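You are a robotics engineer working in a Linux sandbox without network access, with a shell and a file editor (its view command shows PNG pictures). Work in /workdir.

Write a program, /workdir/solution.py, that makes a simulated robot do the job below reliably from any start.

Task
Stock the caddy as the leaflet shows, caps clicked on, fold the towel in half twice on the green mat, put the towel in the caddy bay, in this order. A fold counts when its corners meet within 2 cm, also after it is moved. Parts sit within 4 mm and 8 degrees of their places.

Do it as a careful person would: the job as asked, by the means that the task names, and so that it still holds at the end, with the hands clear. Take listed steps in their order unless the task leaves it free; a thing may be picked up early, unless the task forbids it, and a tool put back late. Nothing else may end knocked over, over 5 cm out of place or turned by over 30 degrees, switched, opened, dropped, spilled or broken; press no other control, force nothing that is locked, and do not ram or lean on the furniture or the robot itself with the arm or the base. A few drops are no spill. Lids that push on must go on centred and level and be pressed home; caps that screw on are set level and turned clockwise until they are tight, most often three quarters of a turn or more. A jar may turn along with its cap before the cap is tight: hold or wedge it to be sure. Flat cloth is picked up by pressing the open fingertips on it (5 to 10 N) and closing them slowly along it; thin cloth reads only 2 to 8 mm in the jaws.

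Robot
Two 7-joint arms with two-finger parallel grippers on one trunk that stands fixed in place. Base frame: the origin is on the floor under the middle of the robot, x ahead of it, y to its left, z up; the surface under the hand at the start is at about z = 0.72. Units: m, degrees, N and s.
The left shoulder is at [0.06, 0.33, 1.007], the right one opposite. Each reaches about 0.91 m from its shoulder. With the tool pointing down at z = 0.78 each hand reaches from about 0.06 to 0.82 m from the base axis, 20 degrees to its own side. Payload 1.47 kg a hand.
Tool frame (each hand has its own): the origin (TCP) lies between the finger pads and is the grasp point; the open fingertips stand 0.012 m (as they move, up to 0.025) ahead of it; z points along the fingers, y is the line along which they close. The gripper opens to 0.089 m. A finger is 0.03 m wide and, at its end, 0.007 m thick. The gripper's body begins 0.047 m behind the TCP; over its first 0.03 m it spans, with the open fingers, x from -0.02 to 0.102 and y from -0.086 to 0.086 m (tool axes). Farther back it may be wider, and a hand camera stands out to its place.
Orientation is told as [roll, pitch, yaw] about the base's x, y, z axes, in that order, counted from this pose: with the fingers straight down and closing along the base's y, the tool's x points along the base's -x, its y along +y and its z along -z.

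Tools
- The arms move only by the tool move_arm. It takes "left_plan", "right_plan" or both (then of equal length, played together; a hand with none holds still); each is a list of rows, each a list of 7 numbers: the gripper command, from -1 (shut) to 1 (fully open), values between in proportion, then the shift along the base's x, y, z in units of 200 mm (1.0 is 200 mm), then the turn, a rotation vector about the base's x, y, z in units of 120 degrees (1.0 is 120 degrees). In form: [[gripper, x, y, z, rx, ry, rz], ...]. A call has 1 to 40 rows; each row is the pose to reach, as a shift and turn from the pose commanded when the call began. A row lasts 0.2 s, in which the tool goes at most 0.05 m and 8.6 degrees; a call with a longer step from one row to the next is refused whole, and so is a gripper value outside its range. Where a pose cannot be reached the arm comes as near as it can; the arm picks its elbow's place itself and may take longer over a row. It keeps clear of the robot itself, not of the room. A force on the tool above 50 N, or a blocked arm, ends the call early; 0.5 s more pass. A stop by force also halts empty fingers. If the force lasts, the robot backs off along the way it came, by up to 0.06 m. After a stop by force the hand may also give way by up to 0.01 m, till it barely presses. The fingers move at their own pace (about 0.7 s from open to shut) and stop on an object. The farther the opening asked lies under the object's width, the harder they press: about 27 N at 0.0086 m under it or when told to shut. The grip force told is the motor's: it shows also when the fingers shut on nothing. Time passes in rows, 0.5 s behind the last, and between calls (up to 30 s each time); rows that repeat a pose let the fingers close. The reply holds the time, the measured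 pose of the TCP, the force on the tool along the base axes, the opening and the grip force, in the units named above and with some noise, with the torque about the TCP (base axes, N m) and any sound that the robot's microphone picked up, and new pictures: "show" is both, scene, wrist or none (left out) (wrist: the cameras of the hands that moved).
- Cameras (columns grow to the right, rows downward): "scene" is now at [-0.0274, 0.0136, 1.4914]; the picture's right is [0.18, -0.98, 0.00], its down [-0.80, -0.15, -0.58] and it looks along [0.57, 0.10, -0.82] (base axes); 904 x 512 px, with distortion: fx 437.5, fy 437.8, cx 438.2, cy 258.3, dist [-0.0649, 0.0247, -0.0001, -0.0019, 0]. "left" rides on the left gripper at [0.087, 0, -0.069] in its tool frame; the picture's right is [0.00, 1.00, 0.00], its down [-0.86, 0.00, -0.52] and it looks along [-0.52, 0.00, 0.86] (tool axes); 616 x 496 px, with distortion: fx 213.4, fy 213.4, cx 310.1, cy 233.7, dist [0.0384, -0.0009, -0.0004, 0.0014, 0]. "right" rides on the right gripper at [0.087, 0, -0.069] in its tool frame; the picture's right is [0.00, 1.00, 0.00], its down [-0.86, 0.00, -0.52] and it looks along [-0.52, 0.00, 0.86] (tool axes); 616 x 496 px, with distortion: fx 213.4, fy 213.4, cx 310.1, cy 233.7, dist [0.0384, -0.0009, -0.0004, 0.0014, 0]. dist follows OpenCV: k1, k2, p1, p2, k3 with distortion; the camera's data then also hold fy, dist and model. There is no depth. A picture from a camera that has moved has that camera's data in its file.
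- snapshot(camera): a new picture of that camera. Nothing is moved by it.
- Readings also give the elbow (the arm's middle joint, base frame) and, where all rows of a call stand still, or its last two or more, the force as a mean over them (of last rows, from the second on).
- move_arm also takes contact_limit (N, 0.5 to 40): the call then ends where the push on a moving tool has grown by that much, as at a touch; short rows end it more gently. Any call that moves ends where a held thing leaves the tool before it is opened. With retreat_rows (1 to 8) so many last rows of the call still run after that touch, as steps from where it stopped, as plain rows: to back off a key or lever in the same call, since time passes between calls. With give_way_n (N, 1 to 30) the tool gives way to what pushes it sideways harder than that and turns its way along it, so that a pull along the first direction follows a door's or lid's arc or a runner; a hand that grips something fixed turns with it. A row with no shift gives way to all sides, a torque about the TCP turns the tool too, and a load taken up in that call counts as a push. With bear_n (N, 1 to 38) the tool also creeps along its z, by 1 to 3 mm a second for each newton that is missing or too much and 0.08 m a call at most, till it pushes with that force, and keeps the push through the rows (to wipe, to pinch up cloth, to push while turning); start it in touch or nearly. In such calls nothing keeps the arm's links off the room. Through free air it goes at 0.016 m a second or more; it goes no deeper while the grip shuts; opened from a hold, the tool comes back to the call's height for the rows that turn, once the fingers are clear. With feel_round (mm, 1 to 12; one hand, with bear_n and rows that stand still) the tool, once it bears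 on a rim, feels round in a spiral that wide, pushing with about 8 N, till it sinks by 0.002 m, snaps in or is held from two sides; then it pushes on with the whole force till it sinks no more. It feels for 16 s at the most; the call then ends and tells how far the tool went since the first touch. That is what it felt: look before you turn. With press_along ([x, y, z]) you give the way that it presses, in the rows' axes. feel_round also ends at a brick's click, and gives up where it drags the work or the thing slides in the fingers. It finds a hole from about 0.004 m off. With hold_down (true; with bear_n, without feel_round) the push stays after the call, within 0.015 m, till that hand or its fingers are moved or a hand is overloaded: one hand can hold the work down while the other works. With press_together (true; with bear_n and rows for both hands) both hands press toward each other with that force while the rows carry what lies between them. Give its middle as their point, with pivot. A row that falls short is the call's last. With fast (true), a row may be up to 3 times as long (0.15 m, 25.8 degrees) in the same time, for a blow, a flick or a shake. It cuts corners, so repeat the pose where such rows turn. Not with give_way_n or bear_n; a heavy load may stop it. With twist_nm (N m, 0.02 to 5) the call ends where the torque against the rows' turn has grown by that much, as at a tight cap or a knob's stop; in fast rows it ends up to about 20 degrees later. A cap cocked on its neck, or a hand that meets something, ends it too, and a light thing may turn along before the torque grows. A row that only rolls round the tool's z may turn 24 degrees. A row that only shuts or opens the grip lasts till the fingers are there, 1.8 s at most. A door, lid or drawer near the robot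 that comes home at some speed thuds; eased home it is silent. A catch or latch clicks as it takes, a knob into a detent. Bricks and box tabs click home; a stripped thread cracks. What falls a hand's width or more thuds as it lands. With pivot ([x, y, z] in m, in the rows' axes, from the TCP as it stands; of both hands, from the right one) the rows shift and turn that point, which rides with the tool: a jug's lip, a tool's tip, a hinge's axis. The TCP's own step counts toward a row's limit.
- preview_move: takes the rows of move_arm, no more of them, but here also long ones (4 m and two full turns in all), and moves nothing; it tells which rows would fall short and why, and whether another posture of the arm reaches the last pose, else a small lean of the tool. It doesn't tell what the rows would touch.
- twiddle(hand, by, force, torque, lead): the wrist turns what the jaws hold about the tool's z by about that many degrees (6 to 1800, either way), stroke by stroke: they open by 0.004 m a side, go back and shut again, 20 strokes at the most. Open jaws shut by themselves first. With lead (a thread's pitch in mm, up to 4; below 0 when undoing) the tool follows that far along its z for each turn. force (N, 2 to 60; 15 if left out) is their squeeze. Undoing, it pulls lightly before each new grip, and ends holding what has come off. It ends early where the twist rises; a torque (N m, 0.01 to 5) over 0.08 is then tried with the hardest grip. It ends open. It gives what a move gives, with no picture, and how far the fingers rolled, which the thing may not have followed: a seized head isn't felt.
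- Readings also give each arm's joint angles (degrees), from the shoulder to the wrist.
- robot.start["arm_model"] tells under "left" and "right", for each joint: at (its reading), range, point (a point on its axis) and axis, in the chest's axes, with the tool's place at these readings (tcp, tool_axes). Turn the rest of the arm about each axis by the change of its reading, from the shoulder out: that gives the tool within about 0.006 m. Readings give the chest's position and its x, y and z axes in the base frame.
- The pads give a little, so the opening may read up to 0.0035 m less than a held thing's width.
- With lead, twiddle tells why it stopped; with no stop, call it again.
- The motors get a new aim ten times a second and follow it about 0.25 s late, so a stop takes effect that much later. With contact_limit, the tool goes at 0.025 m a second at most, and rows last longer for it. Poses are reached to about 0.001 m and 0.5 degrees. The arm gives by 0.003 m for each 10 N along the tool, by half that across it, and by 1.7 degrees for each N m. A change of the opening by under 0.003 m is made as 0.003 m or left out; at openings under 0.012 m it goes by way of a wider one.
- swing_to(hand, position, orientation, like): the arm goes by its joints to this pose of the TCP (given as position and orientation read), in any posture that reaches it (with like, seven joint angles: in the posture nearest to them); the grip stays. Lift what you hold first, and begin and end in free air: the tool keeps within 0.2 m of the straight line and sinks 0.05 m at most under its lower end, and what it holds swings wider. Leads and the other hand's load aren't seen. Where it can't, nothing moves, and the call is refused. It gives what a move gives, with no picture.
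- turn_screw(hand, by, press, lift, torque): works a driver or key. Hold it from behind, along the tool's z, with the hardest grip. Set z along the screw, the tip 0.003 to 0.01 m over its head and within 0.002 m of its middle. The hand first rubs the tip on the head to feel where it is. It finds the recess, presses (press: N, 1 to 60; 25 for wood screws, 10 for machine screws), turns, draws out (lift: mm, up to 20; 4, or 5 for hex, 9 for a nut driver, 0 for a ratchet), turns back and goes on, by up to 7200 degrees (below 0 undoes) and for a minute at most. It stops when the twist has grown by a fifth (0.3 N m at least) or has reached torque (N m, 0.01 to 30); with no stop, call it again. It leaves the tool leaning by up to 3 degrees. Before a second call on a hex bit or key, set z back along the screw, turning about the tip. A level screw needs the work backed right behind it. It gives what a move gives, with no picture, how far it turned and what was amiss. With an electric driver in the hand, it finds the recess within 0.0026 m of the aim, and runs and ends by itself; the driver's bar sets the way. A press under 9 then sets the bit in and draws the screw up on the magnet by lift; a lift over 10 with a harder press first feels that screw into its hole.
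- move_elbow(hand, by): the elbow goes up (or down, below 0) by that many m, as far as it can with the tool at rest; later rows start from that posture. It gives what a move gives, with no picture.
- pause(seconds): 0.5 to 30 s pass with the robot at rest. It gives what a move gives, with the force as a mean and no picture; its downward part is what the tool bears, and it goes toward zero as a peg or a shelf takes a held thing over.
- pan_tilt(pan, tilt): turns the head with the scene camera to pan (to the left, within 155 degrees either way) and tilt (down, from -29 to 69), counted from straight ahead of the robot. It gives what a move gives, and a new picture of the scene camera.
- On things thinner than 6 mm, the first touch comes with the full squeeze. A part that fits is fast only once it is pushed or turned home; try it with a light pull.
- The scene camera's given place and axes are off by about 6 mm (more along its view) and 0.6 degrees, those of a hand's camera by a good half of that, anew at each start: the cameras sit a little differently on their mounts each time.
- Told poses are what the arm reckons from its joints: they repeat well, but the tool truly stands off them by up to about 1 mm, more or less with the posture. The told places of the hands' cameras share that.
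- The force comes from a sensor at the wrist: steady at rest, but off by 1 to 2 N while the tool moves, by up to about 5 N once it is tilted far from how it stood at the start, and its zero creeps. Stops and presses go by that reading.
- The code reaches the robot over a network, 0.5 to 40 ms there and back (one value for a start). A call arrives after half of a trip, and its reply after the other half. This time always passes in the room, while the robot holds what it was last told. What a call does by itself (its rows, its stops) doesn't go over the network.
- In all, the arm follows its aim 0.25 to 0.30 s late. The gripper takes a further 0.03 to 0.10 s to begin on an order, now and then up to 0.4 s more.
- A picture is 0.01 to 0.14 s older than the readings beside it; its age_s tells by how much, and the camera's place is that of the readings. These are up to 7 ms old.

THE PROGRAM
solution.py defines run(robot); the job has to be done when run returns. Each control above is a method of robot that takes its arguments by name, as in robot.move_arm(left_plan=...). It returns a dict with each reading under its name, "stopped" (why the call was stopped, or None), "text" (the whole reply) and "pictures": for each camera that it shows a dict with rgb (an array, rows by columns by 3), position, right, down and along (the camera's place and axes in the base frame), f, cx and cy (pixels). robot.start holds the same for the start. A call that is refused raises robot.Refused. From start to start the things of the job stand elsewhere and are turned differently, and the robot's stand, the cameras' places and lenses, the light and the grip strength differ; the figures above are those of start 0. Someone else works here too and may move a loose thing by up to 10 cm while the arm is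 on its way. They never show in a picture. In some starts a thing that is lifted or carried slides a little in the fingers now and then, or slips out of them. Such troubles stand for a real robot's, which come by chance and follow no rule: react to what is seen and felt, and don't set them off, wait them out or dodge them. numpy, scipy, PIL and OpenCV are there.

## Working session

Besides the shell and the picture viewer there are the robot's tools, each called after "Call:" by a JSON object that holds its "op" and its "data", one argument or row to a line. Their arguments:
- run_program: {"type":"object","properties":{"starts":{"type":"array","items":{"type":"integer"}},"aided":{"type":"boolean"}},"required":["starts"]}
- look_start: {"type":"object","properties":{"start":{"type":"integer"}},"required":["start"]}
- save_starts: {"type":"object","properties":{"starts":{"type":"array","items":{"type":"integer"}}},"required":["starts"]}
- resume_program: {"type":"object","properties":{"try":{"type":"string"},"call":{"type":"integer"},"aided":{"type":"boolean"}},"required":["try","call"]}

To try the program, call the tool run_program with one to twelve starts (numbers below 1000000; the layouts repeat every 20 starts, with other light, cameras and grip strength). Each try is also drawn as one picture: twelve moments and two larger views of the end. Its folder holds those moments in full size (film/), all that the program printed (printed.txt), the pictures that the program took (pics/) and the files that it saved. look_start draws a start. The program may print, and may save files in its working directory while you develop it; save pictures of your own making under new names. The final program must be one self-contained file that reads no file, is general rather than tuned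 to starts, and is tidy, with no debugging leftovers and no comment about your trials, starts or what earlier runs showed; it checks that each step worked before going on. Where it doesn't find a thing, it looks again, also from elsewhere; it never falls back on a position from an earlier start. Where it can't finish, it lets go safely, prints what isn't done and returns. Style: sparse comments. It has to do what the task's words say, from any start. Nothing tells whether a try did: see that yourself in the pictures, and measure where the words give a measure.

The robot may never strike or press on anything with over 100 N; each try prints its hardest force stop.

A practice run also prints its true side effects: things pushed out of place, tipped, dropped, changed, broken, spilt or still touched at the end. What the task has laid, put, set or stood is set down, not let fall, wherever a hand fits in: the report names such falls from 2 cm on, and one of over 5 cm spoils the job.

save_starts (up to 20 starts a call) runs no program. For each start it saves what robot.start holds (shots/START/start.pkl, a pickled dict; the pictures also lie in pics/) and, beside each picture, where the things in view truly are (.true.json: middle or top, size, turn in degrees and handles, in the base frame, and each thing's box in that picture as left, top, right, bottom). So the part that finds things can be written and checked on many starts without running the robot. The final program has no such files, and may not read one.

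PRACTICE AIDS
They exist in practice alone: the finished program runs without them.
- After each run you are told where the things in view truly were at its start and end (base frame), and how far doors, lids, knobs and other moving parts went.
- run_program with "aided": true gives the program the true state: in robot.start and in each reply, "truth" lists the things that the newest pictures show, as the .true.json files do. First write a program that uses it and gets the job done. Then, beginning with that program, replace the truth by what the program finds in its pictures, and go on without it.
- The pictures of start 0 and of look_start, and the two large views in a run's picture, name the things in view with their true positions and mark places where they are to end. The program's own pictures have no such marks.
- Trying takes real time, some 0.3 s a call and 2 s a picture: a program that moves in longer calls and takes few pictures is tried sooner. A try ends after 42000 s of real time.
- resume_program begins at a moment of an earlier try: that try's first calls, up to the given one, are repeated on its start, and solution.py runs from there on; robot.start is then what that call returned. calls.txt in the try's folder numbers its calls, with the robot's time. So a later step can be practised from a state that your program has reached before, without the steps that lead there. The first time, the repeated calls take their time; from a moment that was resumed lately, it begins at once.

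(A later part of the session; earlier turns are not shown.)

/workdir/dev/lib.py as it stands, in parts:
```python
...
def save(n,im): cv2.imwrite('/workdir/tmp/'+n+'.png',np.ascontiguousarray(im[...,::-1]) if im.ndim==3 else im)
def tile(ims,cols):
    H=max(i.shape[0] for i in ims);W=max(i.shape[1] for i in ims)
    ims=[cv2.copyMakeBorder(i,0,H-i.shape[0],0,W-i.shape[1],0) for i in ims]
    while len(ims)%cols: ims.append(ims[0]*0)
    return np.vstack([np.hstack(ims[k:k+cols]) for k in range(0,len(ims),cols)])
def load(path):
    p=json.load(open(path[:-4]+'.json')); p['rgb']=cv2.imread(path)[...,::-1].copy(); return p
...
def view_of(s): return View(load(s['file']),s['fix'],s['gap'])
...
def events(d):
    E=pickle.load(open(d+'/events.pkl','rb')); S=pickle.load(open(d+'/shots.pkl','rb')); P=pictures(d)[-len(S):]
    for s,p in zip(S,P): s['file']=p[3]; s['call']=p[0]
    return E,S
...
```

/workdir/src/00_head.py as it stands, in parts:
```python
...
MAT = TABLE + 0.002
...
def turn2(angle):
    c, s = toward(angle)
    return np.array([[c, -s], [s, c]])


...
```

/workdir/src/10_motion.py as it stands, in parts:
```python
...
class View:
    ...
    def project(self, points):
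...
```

```bash
cd /workdir && for s in 260 261 262 263 264 265 266 267 268 271 273 277; do echo "== $s"; grep -E "STOCKED|MISSED|FAILED|ALIGN|GROOM|^   (strip|hem|placed|combed|patted|packet|gathered|hang|laid|released|bay|pinched)|!!" runs/044_start$s/log.txt | grep -v "laid out" | cut -c1-135 | awk '!/strip [0-9]/' | head -34; done 2>&1 | head -330
```

```text
== 260
STOCKED 292.2
   pinched 497.2 [294, 298, 304, 320, 428, 432] z [1, 1, 1, 1] [0.0024, 0.0028]
   ALIGN [[-5, -1], [2, 1]]
   strip patted 528.0 [2, 5, 296, 297, 297, 298] z [2, 3, 3, 1] [0.03, 0.03]
   hem 561.9 [5, 16, 264, 265, 268, 269] z [23, 3, 3, 10] [0.006, 0.0068]
   placed 566.0 [5, 16, 62, 63, 63, 64] z [33, 3, 3, 21] [0.006, 0.0068]
   combed 570.8 [6, 6, 20, 21, 25, 26] z [20, 3, 2, 23] [0.04, 0.0396]
   patted 578.7 [6, 6, 13, 14, 18, 18] z [15, 3, 2, 17] [0.0, 0.0]
   packet 590.8 [6, 6, 13, 14, 18, 18] z [15, 3, 2, 17] [0.03, 0.0]
   GROOM [[2, -5], [-4, -3], [-10, -4]]
   !! swing failed right [0.347 0.378 0.998] [   0.   45. -151.]
MISSED 592.6 a hand did not get there
   packet 601.0 [6, 6, 13, 14, 18, 18] z [15, 3, 2, 17] [0.03, 0.0]
   GROOM [[2, -5], [-4, -3], [-10, -4]]
   !! swing failed right [0.347 0.378 0.998] [   0.   45. -151.]
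MISSED 602.8 a hand did not get there
   packet 611.0 [6, 6, 13, 14, 18, 18] z [15, 3, 2, 17] [0.03, 0.0]
   GROOM [[2, -5], [-4, -3], [-10, -4]]
   !! swing failed right [0.347 0.378 0.998] [   0.   45. -152.]
MISSED 612.8 a hand did not get there
   packet 621.9 [6, 6, 13, 14, 18, 18] z [15, 3, 2, 17] [0.03, 0.0]
   GROOM [[2, -5], [-4, -3], [-10, -4]]
   !! 628.5 ['right hand out of reach, approached as far as the arm can: row 1 (row 1: the arm would meet the other arm; short by 0.029
MISSED 628.5 a hand did not get there
   packet 642.8 [6, 6, 13, 14, 18, 18] z [15, 3, 2, 17] [0.03, 0.0]
   GROOM [[2, -5], [-4, -3], [-10, -4]]
   !! 649.0 ['right hand out of reach, approached as far as the arm can: row 1 (row 1: the arm would meet the other arm; short by 0.025
MISSED 649.0 a hand did not get there
   packet 662.2 [6, 6, 13, 14, 18, 18] z [15, 3, 2, 17] [0.03, 0.0]
   GROOM [[2, -5], [-4, -3], [-10, -4]]
   !! 668.7 ['right hand out of reach, approached as far as the arm can: row 1 (row 1: the arm would meet the other arm; short by 0.031
MISSED 668.7 a hand did not get there
   packet 683.6 [6, 6, 13, 14, 18, 18] z [15, 3, 2, 17] [0.03, 0.0]
   GROOM [[2, -5], [-4, -3], [-10, -4]]
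== 261
STOCKED 309.3
   !! 378.5 ['stopped in row 2 (left hand): the held thing left the tool; the commanded pose is now the measured one'] [[-92, -26, 116,
   pinched 510.9 [280, 286, 294, 310, 400, 427] z [10, 1, 1, 3] [0.0026, 0.0029]
   ALIGN [[-2, 8], [32, 14]]
   ALIGN [[-2, 2], [4, 2]]
   strip patted 555.2 [3, 14, 289, 290, 291, 292] z [14, 2, 1, 1] [0.0301, 0.0301]
   hem 586.6 [3, 13, 261, 262, 264, 264] z [46, 2, 1, 33] [0.0026, 0.0026]
   placed 590.6 [3, 13, 67, 68, 76, 77] z [56, 2, 1, 43] [0.0026, 0.0026]
   combed 595.4 [3, 13, 15, 19, 20, 31] z [1, 2, 1, 12] [0.0397, 0.039]
   patted 601.0 [3, 13, 15, 16, 18, 30] z [1, 2, 1, 10] [0.0, 0.0]
   packet 614.7 [3, 13, 15, 16, 18, 30] z [1, 2, 1, 10] [0.0301, 0.0]
   GROOM [[-1, -3], [13, 4], [-15, -5]]
   !! 631.7 ['right hand out of reach, approached as far as the arm can: row 4 (row 4: the arm would meet the other arm; short by 0.033
   packet 637.2 [4, 10, 13, 16, 23, 26] z [1, 2, 1, 7] [0.0301, 0.0]
   GROOM [[4, -1], [24, 10], [11, 4]]
   gathered 654.5 [8, 28, 29, 41, 41, 61] z [23, 22, 7, 63] [0.0048, 0.0032]
   hang 660.7 [8, 41, 43, 122, 127, 161] z [156, 152, 32, 193] [0.0048, 0.0032]
   laid 664.5 [8, 41, 43, 67, 74, 75] z [9, 5, 34, 47] [0.0048, 0.0032]
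   released 668.4 [9, 25, 26, 92, 94, 96] z [4, 4, 34, 27] [0.0448, 0.0448]
   bay 684.4 [10, 14, 16, 92, 96, 102] z [4, 4, 34, 12] [0.0301, 0.0]
== 262
MISSED the swab tube is not where it was
MISSED the swab tube is not where it was
MISSED the swab tube is not where it was
MISSED the swab tube is not where it was
MISSED the swab tube is not where it was
MISSED the swab tube is not where it was
MISSED the swab tube is not where it was
MISSED the swab tube is not where it was
MISSED the swab tube is not where it was
MISSED the swab tube is not where it was
MISSED the swab tube is not where it was
MISSED the swab tube is not where it was
MISSED the swab tube is not where it was
MISSED the swab tube is not where it was
MISSED the swab tube is not where it was
MISSED the swab tube is not where it was
FAILED the swab tube could not be put in its place
STOCKED 535.4
   !! 710.8 ['stopped in row 5 (left hand): the force on the tool passed its limit at 70 N (the readings are from after the stop); the 
   pinched 740.3 [284, 297, 303, 303, 412, 428] z [1, 1, 1, 1] [0.0024, 0.0024]
   ALIGN [[-3, -5], [-6, -4]]
   strip patted 774.7 [6, 9, 291, 296, 296, 301] z [2, 1, 2, 1] [0.03, 0.03]
   hem 805.2 [6, 7, 260, 260, 264, 265] z [19, 1, 2, 23] [0.006, 0.0039]
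   placed 809.9 [6, 7, 58, 60, 62, 63] z [30, 1, 2, 33] [0.0051, 0.0039]
   combed 815.4 [3, 6, 20, 21, 22, 23] z [22, 1, 2, 20] [0.0405, 0.0399]
   patted 821.9 [2, 6, 17, 17, 17, 18] z [18, 1, 2, 18] [0.0, 0.0]
   packet 836.3 [2, 6, 17, 17, 17, 18] z [18, 1, 2, 18] [0.03, 0.0]
   GROOM [[4, -5], [-1, -2], [-2, 0]]
   !! 844.2 ['right hand out of reach, approached as far as the arm can: row 3 (row 3: the arm would meet the other arm; short by 0.033
MISSED 844.2 a hand did not get there
   packet 857.7 [2, 6, 17, 17, 17, 18] z [18, 1, 2, 18] [0.03, 0.0699]
   GROOM [[4, -5], [-1, -2], [-2, 0]]
   gathered 875.6 [8, 13, 20, 26, 38, 43] z [66, 23, 29, 42] [0.0093, 0.0081]
   hang 881.5 [5, 24, 26, 106, 128, 128] z [197, 78, 78, 99] [0.0093, 0.0072]
== 263
STOCKED 315.8
   pinched 530.0 [287, 297, 301, 319, 421, 431] z [1, 1, 1, 1] [0.0024, 0.0024]
   ALIGN [[-8, 10], [24, 8]]
   ALIGN [[-1, 2], [-4, 0]]
   strip patted 573.4 [3, 4, 296, 296, 298, 298] z [2, 1, 1, 3] [0.0301, 0.0301]
   hem 606.4 [3, 8, 262, 262, 264, 264] z [17, 1, 1, 24] [0.0067, 0.0061]
   placed 611.1 [3, 7, 62, 64, 64, 66] z [27, 1, 1, 33] [0.0067, 0.0061]
   combed 616.6 [3, 10, 17, 18, 24, 25] z [21, 1, 1, 18] [0.0397, 0.04]
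   patted 623.9 [3, 11, 12, 14, 20, 22] z [18, 1, 2, 13] [0.0, 0.0]
   packet 637.3 [3, 11, 12, 14, 20, 22] z [18, 1, 2, 13] [0.0301, 0.0]
   GROOM [[-2, -2], [-2, -3], [-14, 0]]
   !! 653.2 ['right hand out of reach, approached as far as the arm can: row 4 (row 4: the arm would meet the other arm; short by 0.027
   packet 659.1 [4, 11, 13, 14, 17, 18] z [19, 1, 2, 12] [0.0301, 0.0]
   GROOM [[-2, -3], [7, -4], [-2, -3]]
   gathered 678.0 [19, 19, 22, 25, 41, 43] z [64, 21, 42, 59] [0.008, 0.0067]
   hang 684.3 [16, 20, 23, 23, 42, 44] z [193, 154, 176, 196] [0.008, 0.0064]
   laid 688.1 [16, 20, 22, 24, 42, 45] z [48, 7, 29, 49] [0.008, 0.0064]
   released 691.9 [9, 13, 13, 15, 21, 23] z [22, 4, 13, 24] [0.0451, 0.0451]
   bay 709.4 [6, 9, 10, 12, 13, 18] z [10, 4, 5, 8] [0.0301, 0.0]
== 264
STOCKED 317.1
   !! 386.9 ['stopped in row 2 (left hand): the held thing left the tool; the commanded pose is now the measured one'] [[44, 20, -23, 1
   !! 412.1 ['stopped in row 2 (right hand): the held thing left the tool; the commanded pose is now the measured one'] [[60, 45, -6, 9
   pinched 513.9 [292, 292, 295, 318, 422, 424] z [2, 3, 1, 1] [0.0028, 0.0024]
   ALIGN [[-1, -3], [-28, 1]]
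   ALIGN [[0, -2], [24, 0]]
   ALIGN [[-1, -2], [4, 1]]
   strip patted 568.6 [2, 2, 292, 293, 293, 294] z [3, 1, 2, 4] [0.03, 0.03]
   hem 597.2 [2, 5, 259, 260, 261, 262] z [29, 1, 2, 29] [0.0048, 0.0028]
   placed 601.2 [2, 5, 63, 64, 64, 65] z [38, 1, 2, 38] [0.0048, 0.0028]
   combed 605.9 [2, 6, 20, 20, 22, 22] z [16, 1, 2, 21] [0.04, 0.0396]
   patted 611.9 [3, 9, 14, 16, 16, 16] z [10, 1, 3, 15] [0.0, 0.0]
   packet 625.3 [3, 9, 14, 16, 16, 16] z [10, 1, 3, 15] [0.03, 0.0]
   GROOM [[2, 0], [-2, -7], [-9, -9]]
   !! 639.7 ['right hand out of reach, approached as far as the arm can: row 4 (row 4: the arm would meet the other arm; short by 0.032
   !! swing failed right [ 0.3   -0.55   1.055] [  0.   0. 180.]
   packet 645.2 [3, 4, 10, 10, 11, 12] z [12, 1, 3, 11] [0.03, 0.0]
   GROOM [[3, 0], [2, -6], [2, -3]]
   gathered 663.3 [10, 27, 34, 34, 40, 58] z [60, 9, 26, 34] [0.0092, 0.0072]
   hang 669.9 [23, 53, 63, 163, 190, 202] z [191, 55, 72, 65] [0.0088, 0.0064]
   laid 674.5 [69, 82, 83, 107, 145, 164] z [42, 4, 9, 7] [0.0088, 0.0068]
   released 680.1 [45, 84, 84, 108, 122, 153] z [8, 4, 13, 5] [0.0448, 0.0444]
MISSED 696.8 the towel is not where it was
FAILED time
== 265
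STOCKED 303.0
   !! 485.0 ['stopped in row 2 (left hand): the held thing left the tool; the commanded pose is now the measured one'] [[-18, 14, 6, 14
   pinched 645.4 [286, 287, 290, 316, 414, 419] z [5, 15, 13, 4] [0.0032, 0.0024]
   ALIGN [[-8, 7], [-3, 1]]
   ALIGN [[-2, 6], [0, -2]]
   strip patted 687.0 [7, 13, 290, 292, 295, 296] z [5, 14, 1, 1] [0.0301, 0.0301]
   hem 718.8 [7, 17, 261, 263, 266, 268] z [5, 51, 34, 1] [0.0035, 0.0051]
   placed 723.5 [6, 17, 66, 70, 76, 81] z [4, 62, 45, 2] [0.0032, 0.0051]
   combed 728.9 [4, 5, 6, 15, 17, 20] z [2, 6, 16, 1] [0.0403, 0.04]
   patted 736.0 [3, 4, 6, 15, 16, 19] z [2, 5, 14, 1] [0.0, 0.0]
   packet 750.2 [3, 4, 6, 15, 16, 19] z [2, 5, 14, 1] [0.0301, 0.0]
   GROOM [[-3, -2], [-2, -5], [-13, -2]]
   !! 764.4 ['right hand out of reach, approached as far as the arm can: row 4 (row 4: the arm would meet the other arm; short by 0.032
   packet 769.2 [3, 5, 8, 9, 9, 11] z [3, 4, 12, 1] [0.0301, 0.0]
   GROOM [[1, -2], [5, -6], [0, -3]]
   gathered 786.3 [8, 10, 16, 31, 39, 46] z [26, 34, 65, 20] [0.0109, 0.0029]
   hang 792.3 [9, 9, 17, 28, 36, 44] z [160, 169, 189, 153] [0.0099, 0.0029]
   laid 796.0 [9, 9, 18, 30, 39, 48] z [12, 21, 46, 4] [0.0091, 0.0029]
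   released 800.0 [2, 6, 8, 18, 23, 25] z [6, 10, 27, 4] [0.0451, 0.0448]
   bay 815.8 [3, 7, 9, 10, 11, 12] z [6, 4, 12, 4] [0.0301, 0.0]
== 266
MISSED the blue cap is not where it was
STOCKED 307.7
   pinched 518.6 [288, 295, 302, 316, 423, 426] z [5, 1, 10, 11] [0.0024, 0.0024]
   ALIGN [[8, -8], [-3, -7]]
   ALIGN [[3, -4], [1, -3]]
   strip patted 565.5 [7, 10, 290, 293, 294, 297] z [5, 3, 8, 14] [0.0299, 0.0299]
   hem 594.5 [12, 49, 254, 263, 288, 295] z [4, 1, 10, 38] [0.0027, 0.0044]
   placed 598.4 [11, 56, 66, 138, 177, 183] z [26, 1, 10, 44] [0.0027, 0.0044]
   combed 603.0 [7, 9, 13, 178, 178, 182] z [24, 1, 5, 3] [0.0394, 0.0405]
   patted 608.8 [9, 9, 17, 176, 180, 181] z [24, 1, 4, 1] [0.0, 0.0]
   packet 623.7 [9, 9, 17, 176, 180, 181] z [24, 1, 4, 1] [0.0299, 0.0]
   GROOM [[-7, -4], [6, 7], [-146, 102]]
   !! 634.8 ['stopped in row 15 (right hand): the force on the tool passed its limit at 50 N (the readings are from after the stop); th
MISSED 642.3 the towel is not where it was
   packet 653.8 [14, 18, 19, 23, 29, 39] z [12, 1, 1, -1] [0.0299, 0.0]
   GROOM [[22, -3], [39, 7], [27, 4]]
   gathered 669.9 [8, 14, 21, 23, 36, 44] z [50, 7, 15, 27] [0.0116, 0.0075]
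   hang 675.6 [18, 27, 158, 170, 180, 193] z [175, 40, 54, 155] [0.0116, 0.0068]
   laid 679.4 [6, 28, 134, 134, 148, 148] z [34, 4, 4, 8] [0.0112, 0.0071]
   released 683.5 [5, 16, 140, 140, 151, 151] z [15, 4, 4, 4] [0.0452, 0.0449]
   bay 700.6 [5, 19, 134, 134, 151, 151] z [6, 4, 4, 4] [0.0299, 0.0]
== 267
STOCKED 300.5
   !! 371.6 ['stopped in row 3 (left hand): the held thing left the tool; the commanded pose is now the measured one'] [[-62, 25, 64, 1
FAILED time
== 268
STOCKED 314.0
   pinched 519.2 [297, 298, 308, 309, 424, 433] z [1, 2, 1, 1] [0.0029, 0.0029]
   ALIGN [[0, -1], [-3, 1]]
   strip patted 552.8 [2, 4, 295, 296, 297, 297] z [6, 1, 3, 9] [0.03, 0.03]
   hem 586.0 [3, 20, 261, 262, 263, 265] z [26, 1, 3, 40] [0.0047, 0.0065]
   placed 590.8 [3, 19, 62, 64, 71, 73] z [35, 1, 3, 49] [0.0047, 0.0065]
   combed 596.5 [3, 8, 10, 15, 18, 20] z [16, 1, 3, 10] [0.0401, 0.0395]
   patted 604.0 [3, 5, 6, 17, 17, 19] z [13, 1, 3, 7] [0.0, 0.0]
   packet 617.7 [3, 5, 6, 17, 17, 19] z [13, 1, 3, 7] [0.03, 0.0]
   GROOM [[-2, 1], [1, 2], [-15, -1]]
   !! 632.0 ['right hand out of reach, approached as far as the arm can: row 4 (row 4: the arm would meet the other arm; short by 0.035
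   !! swing failed right [ 0.3   -0.55   1.055] [  0.   0. 180.]
   packet 637.0 [3, 7, 9, 10, 13, 14] z [15, 1, 2, 6] [0.03, 0.0]
   GROOM [[2, 3], [7, 2], [2, 2]]
   gathered 654.3 [13, 14, 21, 29, 41, 48] z [62, 17, 21, 34] [0.0116, 0.0068]
   hang 660.1 [25, 118, 121, 146, 198, 222] z [195, 7, 67, 172] [0.0112, 0.0065]
   laid 663.9 [26, 54, 74, 85, 87, 95] z [44, 4, 19, 20] [0.0112, 0.0065]
   released 667.8 [11, 52, 56, 106, 119, 119] z [15, 4, 18, 4] [0.0452, 0.0452]
   bay 683.4 [6, 55, 58, 106, 121, 125] z [9, 4, 18, 4] [0.03, 0.0]
== 271
STOCKED 321.0
   !! 501.3 ['stopped in row 4 (left hand): the force on the tool passed its limit at 71 N (the readings are from after the stop); the 
   pinched 531.8 [288, 296, 300, 320, 424, 427] z [5, 1, 1, 1] [0.0025, 0.0025]
   ALIGN [[9, -6], [-1, -10]]
   ALIGN [[3, -1], [0, -8]]
   ALIGN [[-2, 3], [0, -7]]
   strip patted 581.9 [2, 5, 289, 291, 293, 295] z [1, 1, 2, 3] [0.0301, 0.0301]
   hem 612.6 [1, 2, 259, 260, 261, 262] z [28, 1, 2, 28] [0.0065, 0.0043]
   placed 616.4 [2, 3, 62, 64, 65, 66] z [36, 1, 2, 36] [0.0065, 0.0043]
   combed 621.7 [2, 9, 18, 19, 20, 20] z [17, 1, 2, 20] [0.0397, 0.0403]
   patted 629.6 [3, 11, 11, 13, 18, 19] z [11, 1, 2, 19] [0.0, 0.0]
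   packet 641.9 [3, 11, 11, 13, 18, 19] z [11, 1, 2, 19] [0.0301, 0.0]
   GROOM [[-2, -2], [-4, 4], [-8, -2]]
   !! swing failed right [0.344 0.249 0.998] [   0.   45. -148.]
MISSED 643.9 a hand did not get there
   packet 652.9 [3, 11, 11, 13, 18, 19] z [11, 1, 2, 19] [0.0301, 0.0]
   GROOM [[-2, -2], [-4, 4], [-8, -2]]
   gathered 670.8 [7, 8, 37, 41, 44, 48] z [65, 21, 28, 68] [0.0071, 0.0068]
   hang 676.5 [8, 11, 34, 40, 43, 48] z [191, 152, 157, 200] [0.0068, 0.0059]
   laid 680.3 [7, 11, 33, 39, 42, 47] z [42, 4, 9, 51] [0.0068, 0.0065]
   released 684.1 [6, 7, 15, 16, 20, 22] z [19, 4, 5, 22] [0.045, 0.0453]
   bay 699.5 [5, 7, 9, 11, 15, 18] z [13, 4, 5, 16] [0.0301, 0.0]
== 273
   !! 70.1 ['stopped in row 8 (right hand): the held thing left the tool; the commanded pose is now the measured one'] [[-5, 5, 30, 136
MISSED the can slipped out
STOCKED 316.5
   !! 416.6 ['stopped in row 3 (right hand): the held thing left the tool; the commanded pose is now the measured one'] [[60, 38, -7, 1
   pinched 524.1 [295, 296, 297, 305, 418, 425] z [1, 1, 1, 6] [0.002, 0.0029]
   ALIGN [[-2, -12], [-14, -8]]
   ALIGN [[-4, -2], [-4, -3]]
   strip patted 568.7 [5, 7, 293, 295, 296, 297] z [1, 1, 2, 7] [0.0299, 0.0299]
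   hem 596.4 [5, 6, 260, 261, 262, 264] z [20, 1, 2, 25] [0.0052, 0.0035]
   placed 600.6 [5, 7, 60, 62, 62, 64] z [29, 1, 2, 34] [0.0052, 0.0035]
   combed 605.7 [5, 10, 19, 19, 24, 26] z [21, 1, 2, 18] [0.04, 0.0391]
   patted 612.3 [5, 11, 14, 14, 21, 23] z [18, 1, 2, 14] [0.0, 0.0]
   packet 624.1 [5, 11, 14, 14, 21, 23] z [18, 1, 2, 14] [0.0299, 0.0]
   GROOM [[3, -4], [-3, -4], [-11, 2]]
   !! 639.8 ['right hand out of reach, approached as far as the arm can: row 4 (row 4: the arm would meet the other arm; short by 0.033
   packet 645.0 [8, 10, 13, 15, 19, 20] z [19, 1, 2, 14] [0.0299, 0.0]
   GROOM [[6, -7], [1, -8], [-4, -5]]
   gathered 662.3 [4, 13, 17, 29, 30, 38] z [59, 21, 30, 32] [0.0067, 0.0067]
   hang 668.1 [3, 13, 16, 28, 29, 37] z [190, 157, 161, 162] [0.0061, 0.0064]
   laid 671.8 [3, 12, 15, 28, 29, 37] z [40, 6, 11, 12] [0.0061, 0.0064]
   released 675.6 [5, 18, 20, 21, 24, 33] z [23, 4, 4, 5] [0.0452, 0.0452]
   bay 689.7 [7, 14, 17, 28, 32, 33] z [14, 4, 4, 5] [0.0299, 0.0]
== 277
STOCKED 287.3
   !! 361.2 ['stopped in row 3 (left hand): the held thing left the tool; the commanded pose is now the measured one'] [[47, 34, 3, 110
   !! 460.8 ['stopped in row 5 (left hand): the force on the tool passed its limit at 99 N (the readings are from after the stop); the 
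   pinched 493.6 [292, 293, 296, 308, 416, 424] z [1, 1, 3, 2] [0.0029, 0.0036]
   ALIGN [[-2, -2], [-2, -3]]
   strip patted 529.1 [4, 5, 294, 297, 297, 300] z [3, 1, 4, 4] [0.03, 0.03]
   hem 559.9 [4, 19, 262, 263, 272, 273] z [17, 1, 5, 34] [0.0068, 0.0076]
   placed 564.1 [4, 19, 56, 57, 71, 73] z [26, 1, 5, 44] [0.0068, 0.0076]
   combed 568.8 [4, 7, 10, 19, 22, 24] z [23, 1, 3, 8] [0.0401, 0.0395]
   patted 574.5 [4, 5, 9, 19, 20, 22] z [21, 1, 3, 6] [0.0, 0.0]
   packet 587.9 [4, 5, 9, 19, 20, 22] z [21, 1, 3, 6] [0.03, 0.0]
   GROOM [[2, -2], [2, -7], [8, 3]]
   gathered 609.7 [6, 9, 15, 17, 24, 28] z [48, 20, 24, 32] [0.0068, 0.0112]
   hang 615.6 [9, 16, 22, 173, 175, 189] z [175, 4, 154, 159] [0.0065, 0.0108]
   laid 619.4 [9, 16, 23, 107, 110, 112] z [28, 3, 6, 12] [0.0065, 0.0108]
   released 622.6 [6, 17, 18, 118, 122, 133] z [14, 8, 4, 4] [0.0456, 0.0448]
   bay 637.6 [7, 17, 17, 116, 119, 133] z [6, 9, 4, 5] [0.03, 0.0]
```

```bash
cd /workdir
for s in 262 271 277; do echo "== $s"; grep -B4 -A2 "passed its limit" runs/044_start$s/log.txt | cut -c1-260; done; echo; grep -n -m3 -B6 "swab tube is not" runs/044_start262/log.txt | cut -c1-200 | head -40
```

```text
== 262
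   press 697.1 {'left': (np.float64(-4.8), [-2.0, -0.3, 5.1]), 'right': (np.float64(-5.4), [-0.6, -1.8, 3.0])}
   smoothed 698.2 [267, 282, 336, 340, 427, 444] z [1, 1, 1, 1] [0.0696, 0.0696]
   press 706.0 {'left': (np.float64(-2.4), [-0.2, 0.2, 3.9]), 'right': (np.float64(-3.3), [-1.3, -0.5, 5.2])}
   smoothed 706.9 [268, 282, 340, 342, 428, 448] z [0, 1, 1, 1] [0.0597, 0.0597]
   !! 710.8 ['stopped in row 5 (left hand): the force on the tool passed its limit at 70 N (the readings are from after the stop); the commanded pose is now the measured one'] [[-12, 9, -1, 150, 1, 21, -75], [57, 39, 3, 100, -3, 41, 32]]
   press 710.8 {'left': (np.float64(1.5), [0.7, 0.4, 0.8]), 'right': (np.float64(0.3), [-0.7, -0.9, 1.4])}
   smoothed 711.9 [271, 282, 340, 342, 430, 448] z [0, 1, 1, 1] [0.0, 0.0]
== 271
   press 487.7 {'left': (np.float64(-4.8), [-1.1, 0.2, 4.8]), 'right': (np.float64(-5.0), [-0.4, -0.6, 2.4])}
   smoothed 488.6 [268, 292, 337, 338, 436, 440] z [12, 1, 1, 1] [0.0698, 0.0701]
   press 496.6 {'left': (np.float64(-2.6), [-0.9, 0.7, 6.2]), 'right': (np.float64(-2.4), [-0.3, -0.2, 4.4])}
   smoothed 497.7 [269, 292, 341, 344, 439, 447] z [6, 1, 1, 1] [0.0601, 0.0595]
   !! 501.3 ['stopped in row 4 (left hand): the force on the tool passed its limit at 71 N (the readings are from after the stop); the commanded pose is now the measured one'] [[-43, 10, 34, 151, -17, 21, -53], [60, 33, -3, 111, 3, 37, 25]]
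   press 501.3 {'left': (np.float64(1.0), [-0.3, 0.1, 1.1]), 'right': (np.float64(1.2), [-0.2, -0.3, 1.1])}
   smoothed 502.6 [270, 292, 342, 344, 440, 447] z [6, 1, 1, 1] [0.0, 0.0]
== 277
   press 448.1 {'left': (np.float64(-4.4), [-1.5, 0.6, 5.4]), 'right': (np.float64(-5.1), [-0.6, -1.2, 4.7])}
   smoothed 449.1 [262, 285, 341, 344, 429, 447] z [-1, 4, 3, 3] [0.0695, 0.0695]
   press 455.8 {'left': (np.float64(-1.9), [-2.7, 1.0, 7.1]), 'right': (np.float64(-2.6), [-0.4, -1.2, 5.0])}
   smoothed 456.9 [258, 291, 342, 349, 431, 450] z [-1, 2, 1, 4] [0.0597, 0.0604]
   !! 460.8 ['stopped in row 5 (left hand): the force on the tool passed its limit at 99 N (the readings are from after the stop); the commanded pose is now the measured one'] [[-28, 11, 35, 150, -18, 22, -37], [73, 23, -21, 130, 17, 29, 8]]
   press 460.8 {'left': (np.float64(1.7), [0.1, -0.5, 1.1]), 'right': (np.float64(1.1), [0.2, -0.1, 1.0])}
   smoothed 462.0 [258, 291, 342, 349, 431, 450] z [-1, 2, 1, 4] [0.0, 0.0]

66-  seen [-1.1 0.7 0.0 tilt 0] 0.5 0.7 267.1
67-   foot over goal [ 0.1  0.1 -0.9]
68-   foot over goal [ 0.1  0.1 -0.9]
69-plan swab tube pitch 15 foot [-0.015  0.     0.069] -270 -255 [ 0.575 -0.229  0.725] [0. 0. 1.]
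70-  ## MOVED brush [0.384, -0.356, 0.76] -> [0.578, -0.276, 0.765] tilt 0 yaw -135.0 -135.0 between 267.1 286.0
71-  seen [-1.5 0.3 0.0 tilt 0] 0.26 0.15 286.0
72:MISSED the swab tube is not where it was
73- found swab tube [-1.3 -1.7 0.0 tilt 0] [0. 0. 1.] 0.9
74-plan swab tube pitch 15 foot [-0.015  0.     0.069] -270 -255 [ 0.575 -0.229  0.725] [0. 0. 1.]
75-  seen [-1.5 -0.1 0.0 tilt 0] 0.29 0.2 300.9
76:MISSED the swab tube is not where it was
77- found swab tube [-1.3 -1.5 0.0 tilt 0] [0. 0. 1.] 0.92
78-plan swab tube pitch 15 foot [-0.015  0.     0.069] -270 -255 [ 0.575 -0.229  0.725] [0. 0. 1.]
79-  seen [-1.5 0.1 0.0 tilt 0] 0.26 0.15 315.9
80:MISSED the swab tube is not where it was
```

```bash
cd /workdir && cat src/70_stock.py | sed -n 1,200p
```

```text
# ---------------------------------------------------------------- stocking the caddy

ORDER = ('pot', 'can', 'lid', 'red cap', 'green bottle', 'blue bottle', 'green cap', 'blue cap', 'remover', 'brush', 'swab tube')
# Each cap with the part that it goes on, and the height of its rim on that part when home.
CAPS = {'lid': ('pot', 0.0705), 'red cap': ('can', 0.14), 'green cap': ('green bottle', 0.0825), 'blue cap': ('blue bottle', 0.0825)}
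PICK_PLAY, PLACE_PLAY, CLEAR = 0.005, 0.003, 0.014
HAND = 'right'


class Stocker:
    def __init__(self, arms, hands):
        self.arms, self.hands, self.chain = arms, hands, arms.chain[HAND]
        self.caddy, self.bodies, self.placed, self.snaps = None, {}, set(), 0
        self.blocked, self.misfits = set(), []

    def others(self, name):
        return [body for other, body in self.bodies.items() if other != name]

    def look(self, camera=HAND):
        return paint(self.arms.look(camera), level_grid(self.caddy.xy - [0.05, 0], (0.25, 0.22), 0.005, TABLE))

    def within_reach(self, pos, rot):
        joints = self.chain.posture(pos, rot)
        return joints is not None and abs(joints[6]) < 150 and joints[3] < 163

    def go(self, way):
        return self.arms.play({HAND: way + way[-1:]})

    def rise(self, z):
        pos, rot = self.arms.aim[HAND]
        return self.arms.line(HAND, *self.hands.eased(HAND, at(pos, max(z, pos[2])), rot))

    def visit(self, xy, z, nose):
        way = self.rise(z)
        self.go(way + self.arms.line(HAND, *self.hands.pose(HAND, at(xy, z), nose, 0), FULL, start=way[-1]))
        return self.look()

    def spots(self, centre, half, cell=0.005):
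        spots = level_grid(centre, half, cell, 0).reshape(-1, 3)[:, :2]
        spots = spots[spots[:, 0] < self.caddy.xy[0] + 0.2]
        return lifted(spots, self.caddy.ground(spots))

    def survey(self):
        """Find the caddy, and learn from its holes how the hand's camera is mounted."""
        arms = self.arms
        for _ in range(3):
            self.hands.park(HAND)
            self.caddy, match = spot_caddy(arms.look('scene'), (0.65, -0.15), (0.3, 0.45), range(0, 360, 4))
            plate = self.caddy.world(PLATE)
            if match < 0.6 or not self.hands.enter(HAND, at(plate - [0.1, 0], 0.98), -90):
                arms.robot.pan_tilt(pan=heading(plate), tilt=55)
                continue
            views = [self.visit(plate + shift, z, nose) for shift, z, nose in (
                ((-0.03, 0), 0.91, -90), ((-0.03, 0), 0.84, -90), ((-0.07, 0), 0.91, -45), ((-0.07, 0.0), 0.91, 20),
                ((-0.03, 0), 0.91, 90), ((-0.03, -0.02), 0.84, 90), ((-0.03, 0), 0.91, 90))]
            caddy, match = spot_caddy(views[0], plate, 0.04, self.caddy.yaw + np.arange(-4, 5))
            caddy, fix, share = fit_caddy(views, caddy, list(HOLES), True)
            log('caddy', caddy.xy.round(4), round(caddy.yaw, 2), match, share, fix.round(4).tolist(), arms.reply['time_s'])
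            if share > 0.25:
                self.caddy, arms.fix[HAND] = caddy, fix
                return
        raise Failed('the caddy was not found')

    def follow_caddy(self):
        """Look at the empty holes again, in case the caddy has shifted with all that stands in it."""
        plate, old = self.caddy.world(PLATE), self.caddy
        views = [self.visit(plate - [0.05, 0], 0.95, nose) for nose in (-90, 0, 90)]
        empty = [name for name in HOLES if name not in self.placed]
        caddy, _, share = fit_caddy(views, old, empty) if empty else (old, None, 0)
        log('caddy again', (1000 * (caddy.world(PLATE) - plate)).round(1), round(caddy.yaw - old.yaw, 2), share)
        if share > 0.2 and np.linalg.norm(caddy.world(PLATE) - plate) > 0.0015:
            self.caddy = caddy
            for name in self.placed:
                self.bodies[name] = Body(name, at(caddy.world(old.local(self.bodies[name].foot[:2])), self.bodies[name].foot[2]))

    def find_parts(self):
        """Find all that is still to be placed, standing in front of the caddy or fallen anywhere."""
        centre = self.caddy.xy
        views = [self.visit(centre + shift, 0.93, nose) for shift, nose in (
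            ((-0.22, -0.17), 45), ((-0.27, -0.02), 0), ((-0.22, 0.13), -45))]
        before, self.bodies = self.bodies, {name: self.bodies[name] for name in self.placed}
        spots, doubtful = self.spots(centre - [0.15, 0], (0.3, 0.35)), []
        for name in SHAPES:
            if name not in self.placed:
                body, fit = find_part(views, name, spots[spots[:, 2] == TABLE], self.others(name))
                if fit < 1:
                    other, better = self.best_pose(views, name, spots)
                    if fit < 0.7 or better > fit + 0.15 * (np.linalg.norm(other.middle - body.middle) > 0.05):
                        body, fit = other, better
                    log(' found', name, body and off(body), body and body.axis.round(1), round(fit, 2))
                if fit > 0.7:
                    self.bodies[name] = body = body.like(before.get(name, body))
                    doubtful += [body] if fit < 0.85 or not body.upright else []
        for body in doubtful:
            if not self.inspect(body):
                del self.bodies[body.name]

    def best_pose(self, views, name, spots):
        holes = [at(self.caddy.hole(hole), CADDY_FLOOR) for hole in HOLES if HOLES[hole][2] > SHAPES[name].radius]
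        body, fit = max(find_part(views, name, np.vstack([spots, *holes]), self.others(name)),
                        find_part(views, name, spots, self.others(name), lying=True), key=lambda found: found[1])
        if body and abs(body.axis[2]) < 0.15:
            axis, middle = unit(at(body.axis, 0)), at(body.middle, self.caddy.ground(body.middle[:2]) + body.shape.radius)
            if abs(middle[2] - body.middle[2]) < 0.005:
                body = Body(name, middle - axis * body.shape.height / 2, axis)
        return body, fit

    def search(self, name):
        """Look all over the table for a part, from the head and from the hand, and then closely at the likeliest places."""
        centre = self.caddy.xy
        spots = self.spots(centre + [-0.12, 0.15], (0.32, 0.55), 0.007)
        views = [self.visit(centre + shift, 0.98, nose) for shift, nose in (((-0.08, -0.1), 0), ((-0.2, 0.2), 0))]
        self.hands.park(HAND)
        guesses = [self.best_pose([view], name, spots) for view in (*views, self.look('scene'))]
        self.hands.enter(HAND, at(centre - [0.2, 0], 1.0), 0)
        for guess, fit in sorted(guesses, key=lambda found: -found[1]):
            log(' guess', name, guess and off(guess), round(fit, 2))
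            if fit > 0.45 and self.inspect(guess):
                return
        raise Failed(f'the {name} was not found')

    def inspect(self, guess):
        """Look at a part from two sides; True if it is there."""
        name, xy = guess.name, guess.middle[:2]
        outward = heading(xy - self.chain.shoulder[:2])
        views = [self.visit(xy - 0.03 * toward(outward), 0.93, outward + turn) for turn in (-80, 0, 80)]
        body, fit = self.best_pose(views, name, self.spots(xy, 0.06, 0.004))
        log(' inspected', name, body and off(body), body and body.axis.round(2), round(fit, 2))
        there = fit > (0.8 if body and body.middle[1] > self.caddy.xy[1] + 0.21 else 0.68)
        if there:
            self.bodies[name] = body.like(guess)
        return there

    def seat(self, name):
        if name in CAPS:
            return Body(name, self.bodies[CAPS[name][0]].point(CAPS[name][1]))
        return Body(name, at(self.caddy.hole(name), CADDY_FLOOR))

    def clear_of_all(self, pose):
        return min((apart(pose, other) for other in self.others(pose.name)), default=1)

    def stopovers(self, body):
        """Poses on a part's way to standing upright, on the most open spots in front of the caddy or in its bay."""
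        name, shape = body.name, body.shape
        areas = [self.spots(self.caddy.xy + [-0.225, y], 0.025, 0.025) for y in (-0.14, -0.02, 0.1, 0.22)]
        standing = [max((Body(name, spot) for spot in area), key=self.clear_of_all) for area in areas]
        standing = sorted([*standing, Body(name, at(self.caddy.world(BAY), CADDY_FLOOR))], key=self.clear_of_all, reverse=True)
        standing = [pose for pose in standing if self.clear_of_all(pose) > 0.015]
        yield from standing
        for angle, stand in itertools.product((180, -135, 135, -90, 90, 0), standing):
            axis = at(toward(angle), 0)
            pose = Body(name, stand.foot - axis * shape.height / 2 + shape.radius * UP, axis)
            if self.clear_of_all(pose) > 0.015 and self.plan(body, pose) and self.plan(pose, stand):
                yield pose
        if body.axis[2] < -0.9:
            yield from (Body(name, stand.point(shape.height), -UP) for stand in standing)

    def route(self, name):
        """The next move on a part's way to its seat, as (part, goal, plan) or None; it may be to clear a neighbour away."""
        body = self.bodies[name]
        near = [other for other in self.others(name) if other.name not in self.placed and apart(body, other) < 0.05]
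        moves = itertools.chain([(body, self.seat(name))] * body.upright,
                                ((part, goal) for part in [body, *near] for goal in self.stopovers(part)))
        for part, goal in moves:
            plan = np.linalg.norm(goal.foot - part.foot) + np.linalg.norm(goal.axis - part.axis) > 0.02 and self.plan(part, goal)
            if plan:
                return part, goal, plan
        return None

    def ceiling(self, name, start, end):
        """The height at which the hand clears what stands about its way."""
        run = end[:2] - start[:2]
        tops = [CADDY_TOP + 0.02]
        for body in self.others(name):
            share = np.clip((body.middle[:2] - start[:2]) @ run / max(run @ run, 1e-9), 0, 1)
            if np.linalg.norm(start[:2] + share * run - body.middle[:2]) < 0.14:
                tops.append(body.top)
        return max(tops) + 0.02

    def skyline(self, name, xy):
        """The height of the highest thing at or close to each of some places."""
        heights = np.where((np.abs(self.caddy.local(xy)) < CADDY_HALF + CLEAR).all(-1), CADDY_TOP, TABLE)
        for body in self.others(name):
            heights = np.maximum(heights, body.top * (body_distance(lifted(xy, body.middle[2]), body) < CLEAR))
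        return heights

    def carry_way(self, grip, start, end):
        """Rows that take a held part from one pose of the hand to another, no higher than it has to go."""
        line = self.arms.line
        way = [(*start, grip.width - 0.009)]
        across = way + line(HAND, *end, step=0.02, start=way[0])
        own = np.vstack([*hand_points(grip.width), grip.points()])
        points = np.array([at(pos, 0) + own @ tool_axes(rot).T for pos, rot, _ in across])
        needs = ndimage.maximum_filter1d((self.skyline(grip.name, points[..., :2]) + CLEAR - points[..., 2]).max(1), 3)
        needs[[0, -1]] = np.maximum(needs[[0, -1]], [start[0][2], end[0][2]])
        heights = np.minimum(np.maximum.accumulate(needs), np.maximum.accumulate(needs[::-1])[::-1])
        for (pos, rot, _), z in zip(across, heights):
            way += line(HAND, at(pos, z), rot, step=0.03, start=way[-1])
```

```bash
cd /workdir && cat dev/lib.py | head -70; cat > dev/t45.py <<'E'
exec(open('/workdir/dev/lib.py').read())
import glob
for d in sorted(glob.glob('runs/044_*')):
    E=pickle.load(open(d+'/events.pkl','rb'))
    pk=[e for e in E if e['tag']=='packet']; g=[e for e in E if e['tag']=='gathered']; h=[e for e in E if e['tag']=='hang']; b=[e for e in E if e['tag']=='bear']
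    if not g: continue
    p=[e for e in pk if e['t']<g[0]['t']][-1]; g=g[0]; h=h[0]
    order=[p['low'][0],p['top'][0],p['top'][1],p['low'][1]]
    line=g['line']; R=turn2(line-90)  # x: into the packet, y: along the line (toward K)
    K=p['K']; tip=g['tips'][0]
    f=lambda c,o:[' '.join('%4.0f'%v for v in (*(1000*(c[i][:2]-o[:2])@R),1000*(c[i][2]-(o[2] if len(o)>2 else MAT)))) for i in order]
    print(d[-3:],'before rel K seen |',' | '.join(f(p['c'],K)))
    print('    gathered rel tip |',' | '.join(f(g['c'],tip)),g['o'])
    print('    hang z rel tip',[round(1000*(h['c'][i][2]-h['tips'][0][2])) for i in order],h['o'])
E
python3 dev/t45.py; grep -E "laid out|smoothed" runs/044_*/log.txt | sed 's/.*start//; s/log.txt://' | awk '{$3="";print}' | grep -oE "^[0-9]+|z \[[^]]*\]" | paste -sd' ' | sed 's/ \([0-9][0-9][0-9]\) z/\n\1/g' | awk '{k=$1; $1=""; a[k]=a[k] $0} END{for(k in a) print k a[k]}' | sort
```

```text
import glob,pickle,json,sys,os,time,re
for _f in sorted(glob.glob('/workdir/src/[0-8]*.py')): exec(compile(open(_f).read(),_f,'exec'))
def save(n,im): cv2.imwrite('/workdir/tmp/'+n+'.png',np.ascontiguousarray(im[...,::-1]) if im.ndim==3 else im)
def tile(ims,cols):
    H=max(i.shape[0] for i in ims);W=max(i.shape[1] for i in ims)
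    ims=[cv2.copyMakeBorder(i,0,H-i.shape[0],0,W-i.shape[1],0) for i in ims]
    while len(ims)%cols: ims.append(ims[0]*0)
    return np.vstack([np.hstack(ims[k:k+cols]) for k in range(0,len(ims),cols)])
def load(path):
    p=json.load(open(path[:-4]+'.json')); p['rgb']=cv2.imread(path)[...,::-1].copy(); return p
def runs(prefix): return sorted(glob.glob(f'/workdir/runs/{prefix}_start*'),key=lambda d:int(d.split('start')[-1]))
NAMES={'air duster can':'can','wipes pot':'pot','blue spray bottle':'blue bottle','green spray bottle':'green bottle','swab tube':'swab tube','keyboard brush':'brush','label remover bottle':'remover','blue spray cap':'blue cap','green spray cap':'green cap','red spray cap':'red cap','teal pot lid':'lid'}
def shots(d):
    S=pickle.load(open(d+'/shots.pkl','rb')); P=[f for f in sorted(glob.glob(d+'/pics/*.png')) if not os.path.basename(f).startswith('000_')]
    for s,f in zip(S,P): s['file']=f; s['T']={NAMES.get(n,n):t for n,t in s['truth'].items()}
    return S
def view_of(s): return View(load(s['file']),s['fix'],s['gap'])
def pictures(d):
    """(call, time, camera, file) of each snapshot of a run"""
    calls=[l.split() for l in open(d+'/calls.txt') if l[0].isdigit()]
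    fs=sorted((f for f in glob.glob(d+'/pics/*.png') if not os.path.basename(f).startswith('000_')),key=lambda f:int(os.path.basename(f).split('_')[0]))
    snaps=[c for c in calls if c[3]=='snapshot'][-len(fs):]
    return [(int(c[0]),float(c[1]),f.split('_')[-1][:-4],f) for c,f in zip(snaps,fs)]
def events(d):
    E=pickle.load(open(d+'/events.pkl','rb')); S=pickle.load(open(d+'/shots.pkl','rb')); P=pictures(d)[-len(S):]
    for s,p in zip(S,P): s['file']=p[3]; s['call']=p[0]
    return E,S
def ortho(s,c,half,cell,z=MAT+.003,ax=0,text='',dots=True):
    v=view_of(s); c=np.array(c[:2]); g=lifted(c+level_grid((0,0),half,cell,0)[...,:2]@turn2(ax).T,z)[::-1,::-1]
    im=v.sample(v.rgb,g).copy(); t=s['truth'].get('towel')
    def px(q):
        u=(v.on_level(v.project(q),z)[:2]-c)@turn2(ax); return int((half-u[1])/cell),int((half-u[0])/cell)
    if t and dots:
        for q,col in zip(np.array(t['own_corners']),[(255,0,0),(0,0,255),(255,0,255),(0,0,0)]): cv2.circle(im,px(q),2,col,-1)
    cv2.putText(im,text,(2,12),0,.42,(255,255,255),1); ortho.px=px
    return im
261 before rel K seen |   24   -2    1 |   20   -1    2 |   -1  -11    1 |   13   -6    7
    gathered rel tip |  -25   21  -17 |   -1   23   -2 |   -1   15   -1 |   -2   21   39 [0.0048, 0.0032]
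    hang z rel tip [-135, -15, -11, 26] [0.0048, 0.0032]
262 before rel K seen |    5   -5    1 |    1   -0    2 |    6   -3   18 |    7   -5   18
    gathered rel tip |   -5   20   -2 |   -4   25    4 |   -5   27   17 |   -4   16   41 [0.0093, 0.0081]
    hang z rel tip [-89, -89, -68, 30] [0.0093, 0.0072]
263 before rel K seen |    7   -5    1 |    9   -1    2 |   -0   -1   12 |    8   -2   19
    gathered rel tip |   -4   20   -1 |   -5   15   20 |   -2    6   37 |    0   25   42 [0.008, 0.0067]
    hang z rel tip [-13, 9, 29, 26] [0.008, 0.0064]
264 before rel K seen |    5   -6    1 |    3   -7    3 |    3   -0   11 |    3   -4   12
    gathered rel tip |  -30    9  -14 |   -2   19    3 |   -4   25   11 |   -4   18   37 [0.0092, 0.0072]
    hang z rel tip [-112, -95, -102, 24] [0.0088, 0.0064]
265 before rel K seen |    6   -5    1 |    4   -3    3 |    1    0    4 |    5   -3   12
    gathered rel tip |   -6   14   -4 |   -4   21    2 |   -4   21   10 |   -3   22   41 [0.0109, 0.0029]
    hang z rel tip [-14, -7, 2, 22] [0.0099, 0.0029]
266 before rel K seen |   41   -4    1 |   18   -1    1 |    2  -11   -1 |   13   -8   12
    gathered rel tip |   -9   22  -16 |   -8   22   -8 |   -5   16    4 |   -6   15   27 [0.0116, 0.0075]
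    hang z rel tip [-127, -113, -12, 8] [0.0116, 0.0068]
268 before rel K seen |    7   -1    1 |    6   -4    2 |   -0   -4    6 |    5   -3   15
    gathered rel tip |  -18   14   -6 |   -6   18   -2 |   -5   12   11 |   -1   17   39 [0.0116, 0.0068]
    hang z rel tip [-160, -100, 5, 28] [0.0112, 0.0065]
271 before rel K seen |    4   -1    1 |    7    1    2 |    8   -5   19 |   12    0   11
    gathered rel tip |   -4   23   -3 |   -3   26    4 |    1   18   44 |    1   23   41 [0.0071, 0.0068]
    hang z rel tip [-15, -10, 33, 24] [0.0068, 0.0059]
273 before rel K seen |    7   -9    1 |    1   -2    2 |    6   -1   14 |   11   -4   19
    gathered rel tip |   -2   14   -2 |   -1   24    7 |   -1   27    9 |   -4   16   36 [0.0067, 0.0067]
    hang z rel tip [-10, -6, -5, 23] [0.0061, 0.0064]
277 before rel K seen |    9   -7    1 |    6   -5    3 |    6   -0    6 |    1  -10   21
    gathered rel tip |   -6   15   -5 |   -3   20   -1 |   -3   24    7 |   -4   20   23 [0.0068, 0.0112]
    hang z rel tip [-163, -13, -8, 8] [0.0065, 0.0108]
260 z [1, 1, 1, 8] [1, 1, 1, 1] [1, 1, 1, 1] [1, 1, 1, 1]
261 [11, 1, 1, 4] [11, 1, 1, 4] [11, 1, 1, 3] [11, 1, 1, 4]
262 [1, 1, 1, 1] [1, 1, 1, 1] [0, 1, 1, 1] [0, 1, 1, 1]
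263 [3, 1, 1, 1] [9, 1, 1, 1] [15, 1, 1, 1] [7, 1, 1, 1]
264 [3, 4, 1, 1] [1, 4, 1, 1] [2, 4, 1, 1] [2, 3, 1, 1]
265 [1, 9, 3, 4] [1, 15, 3, 4] [1, 1, 3, 4] [1, 1, 3, 4] [5, 13, 18, 9] [5, 13, 11, 3] [5, 13, 13, 3] [5, 13, 12, 2]
266 [1, 7, 9, 11] [1, 1, 8, 9] [9, 1, 8, 9] [9, 1, 8, 9]
267 [9, 1, 3, 2] [9, 1, 3, 5] [9, 1, 3, 2] [9, 1, 3, 1] [5, 23, 4, 3] [4, 31, 3, 3] [0, 9, 3, 3] [0, 10, 3, 3]
268 [1, 3, 1, 1] [1, 3, 1, 1] [1, 4, 1, 1] [1, 3, 1, 1]
271 [5, 1, 1, 1] [12, 1, 1, 1] [6, 1, 1, 1] [6, 1, 1, 1]
273 [6, 15, 1, 5] [0, 2, 1, 5] [-1, 1, 1, 5] [-1, 1, 1, 5]
277 [7, 8, 3, 3] [-1, 4, 3, 3] [-1, 2, 1, 4] [-1, 2, 1, 4]
```

```bash
cd /workdir && cat > dev/t45b.py <<'E'
exec(open('/workdir/dev/lib.py').read())
ims=[]
for st in (262,264,268,277,263,271):
    d=f'runs/044_start{st}'; E,S=events(d)
    g=[e for e in E if e['tag']=='gathered'][0]; h=[e for e in E if e['tag']=='hang'][0]
    im=load(S[g['shot']]['file'])['rgb'][130:460,130:490].copy(); cv2.putText(im,str(st),(4,16),0,.6,(255,0,0),2); ims.append(im)
    v=view_of(S[h['shot']]); u=v.project(np.mean(h['tips'],0)-[0,0,.07]).astype(int)
    im=cv2.resize(v.rgb[max(0,u[1]-75):u[1]+75,u[0]-82:u[0]+82],None,fx=2.2,fy=2.2,interpolation=cv2.INTER_CUBIC); ims.append(im)
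save('a',tile(ims,4))
E
python3 dev/t45b.py
```

```text
(no output)
```

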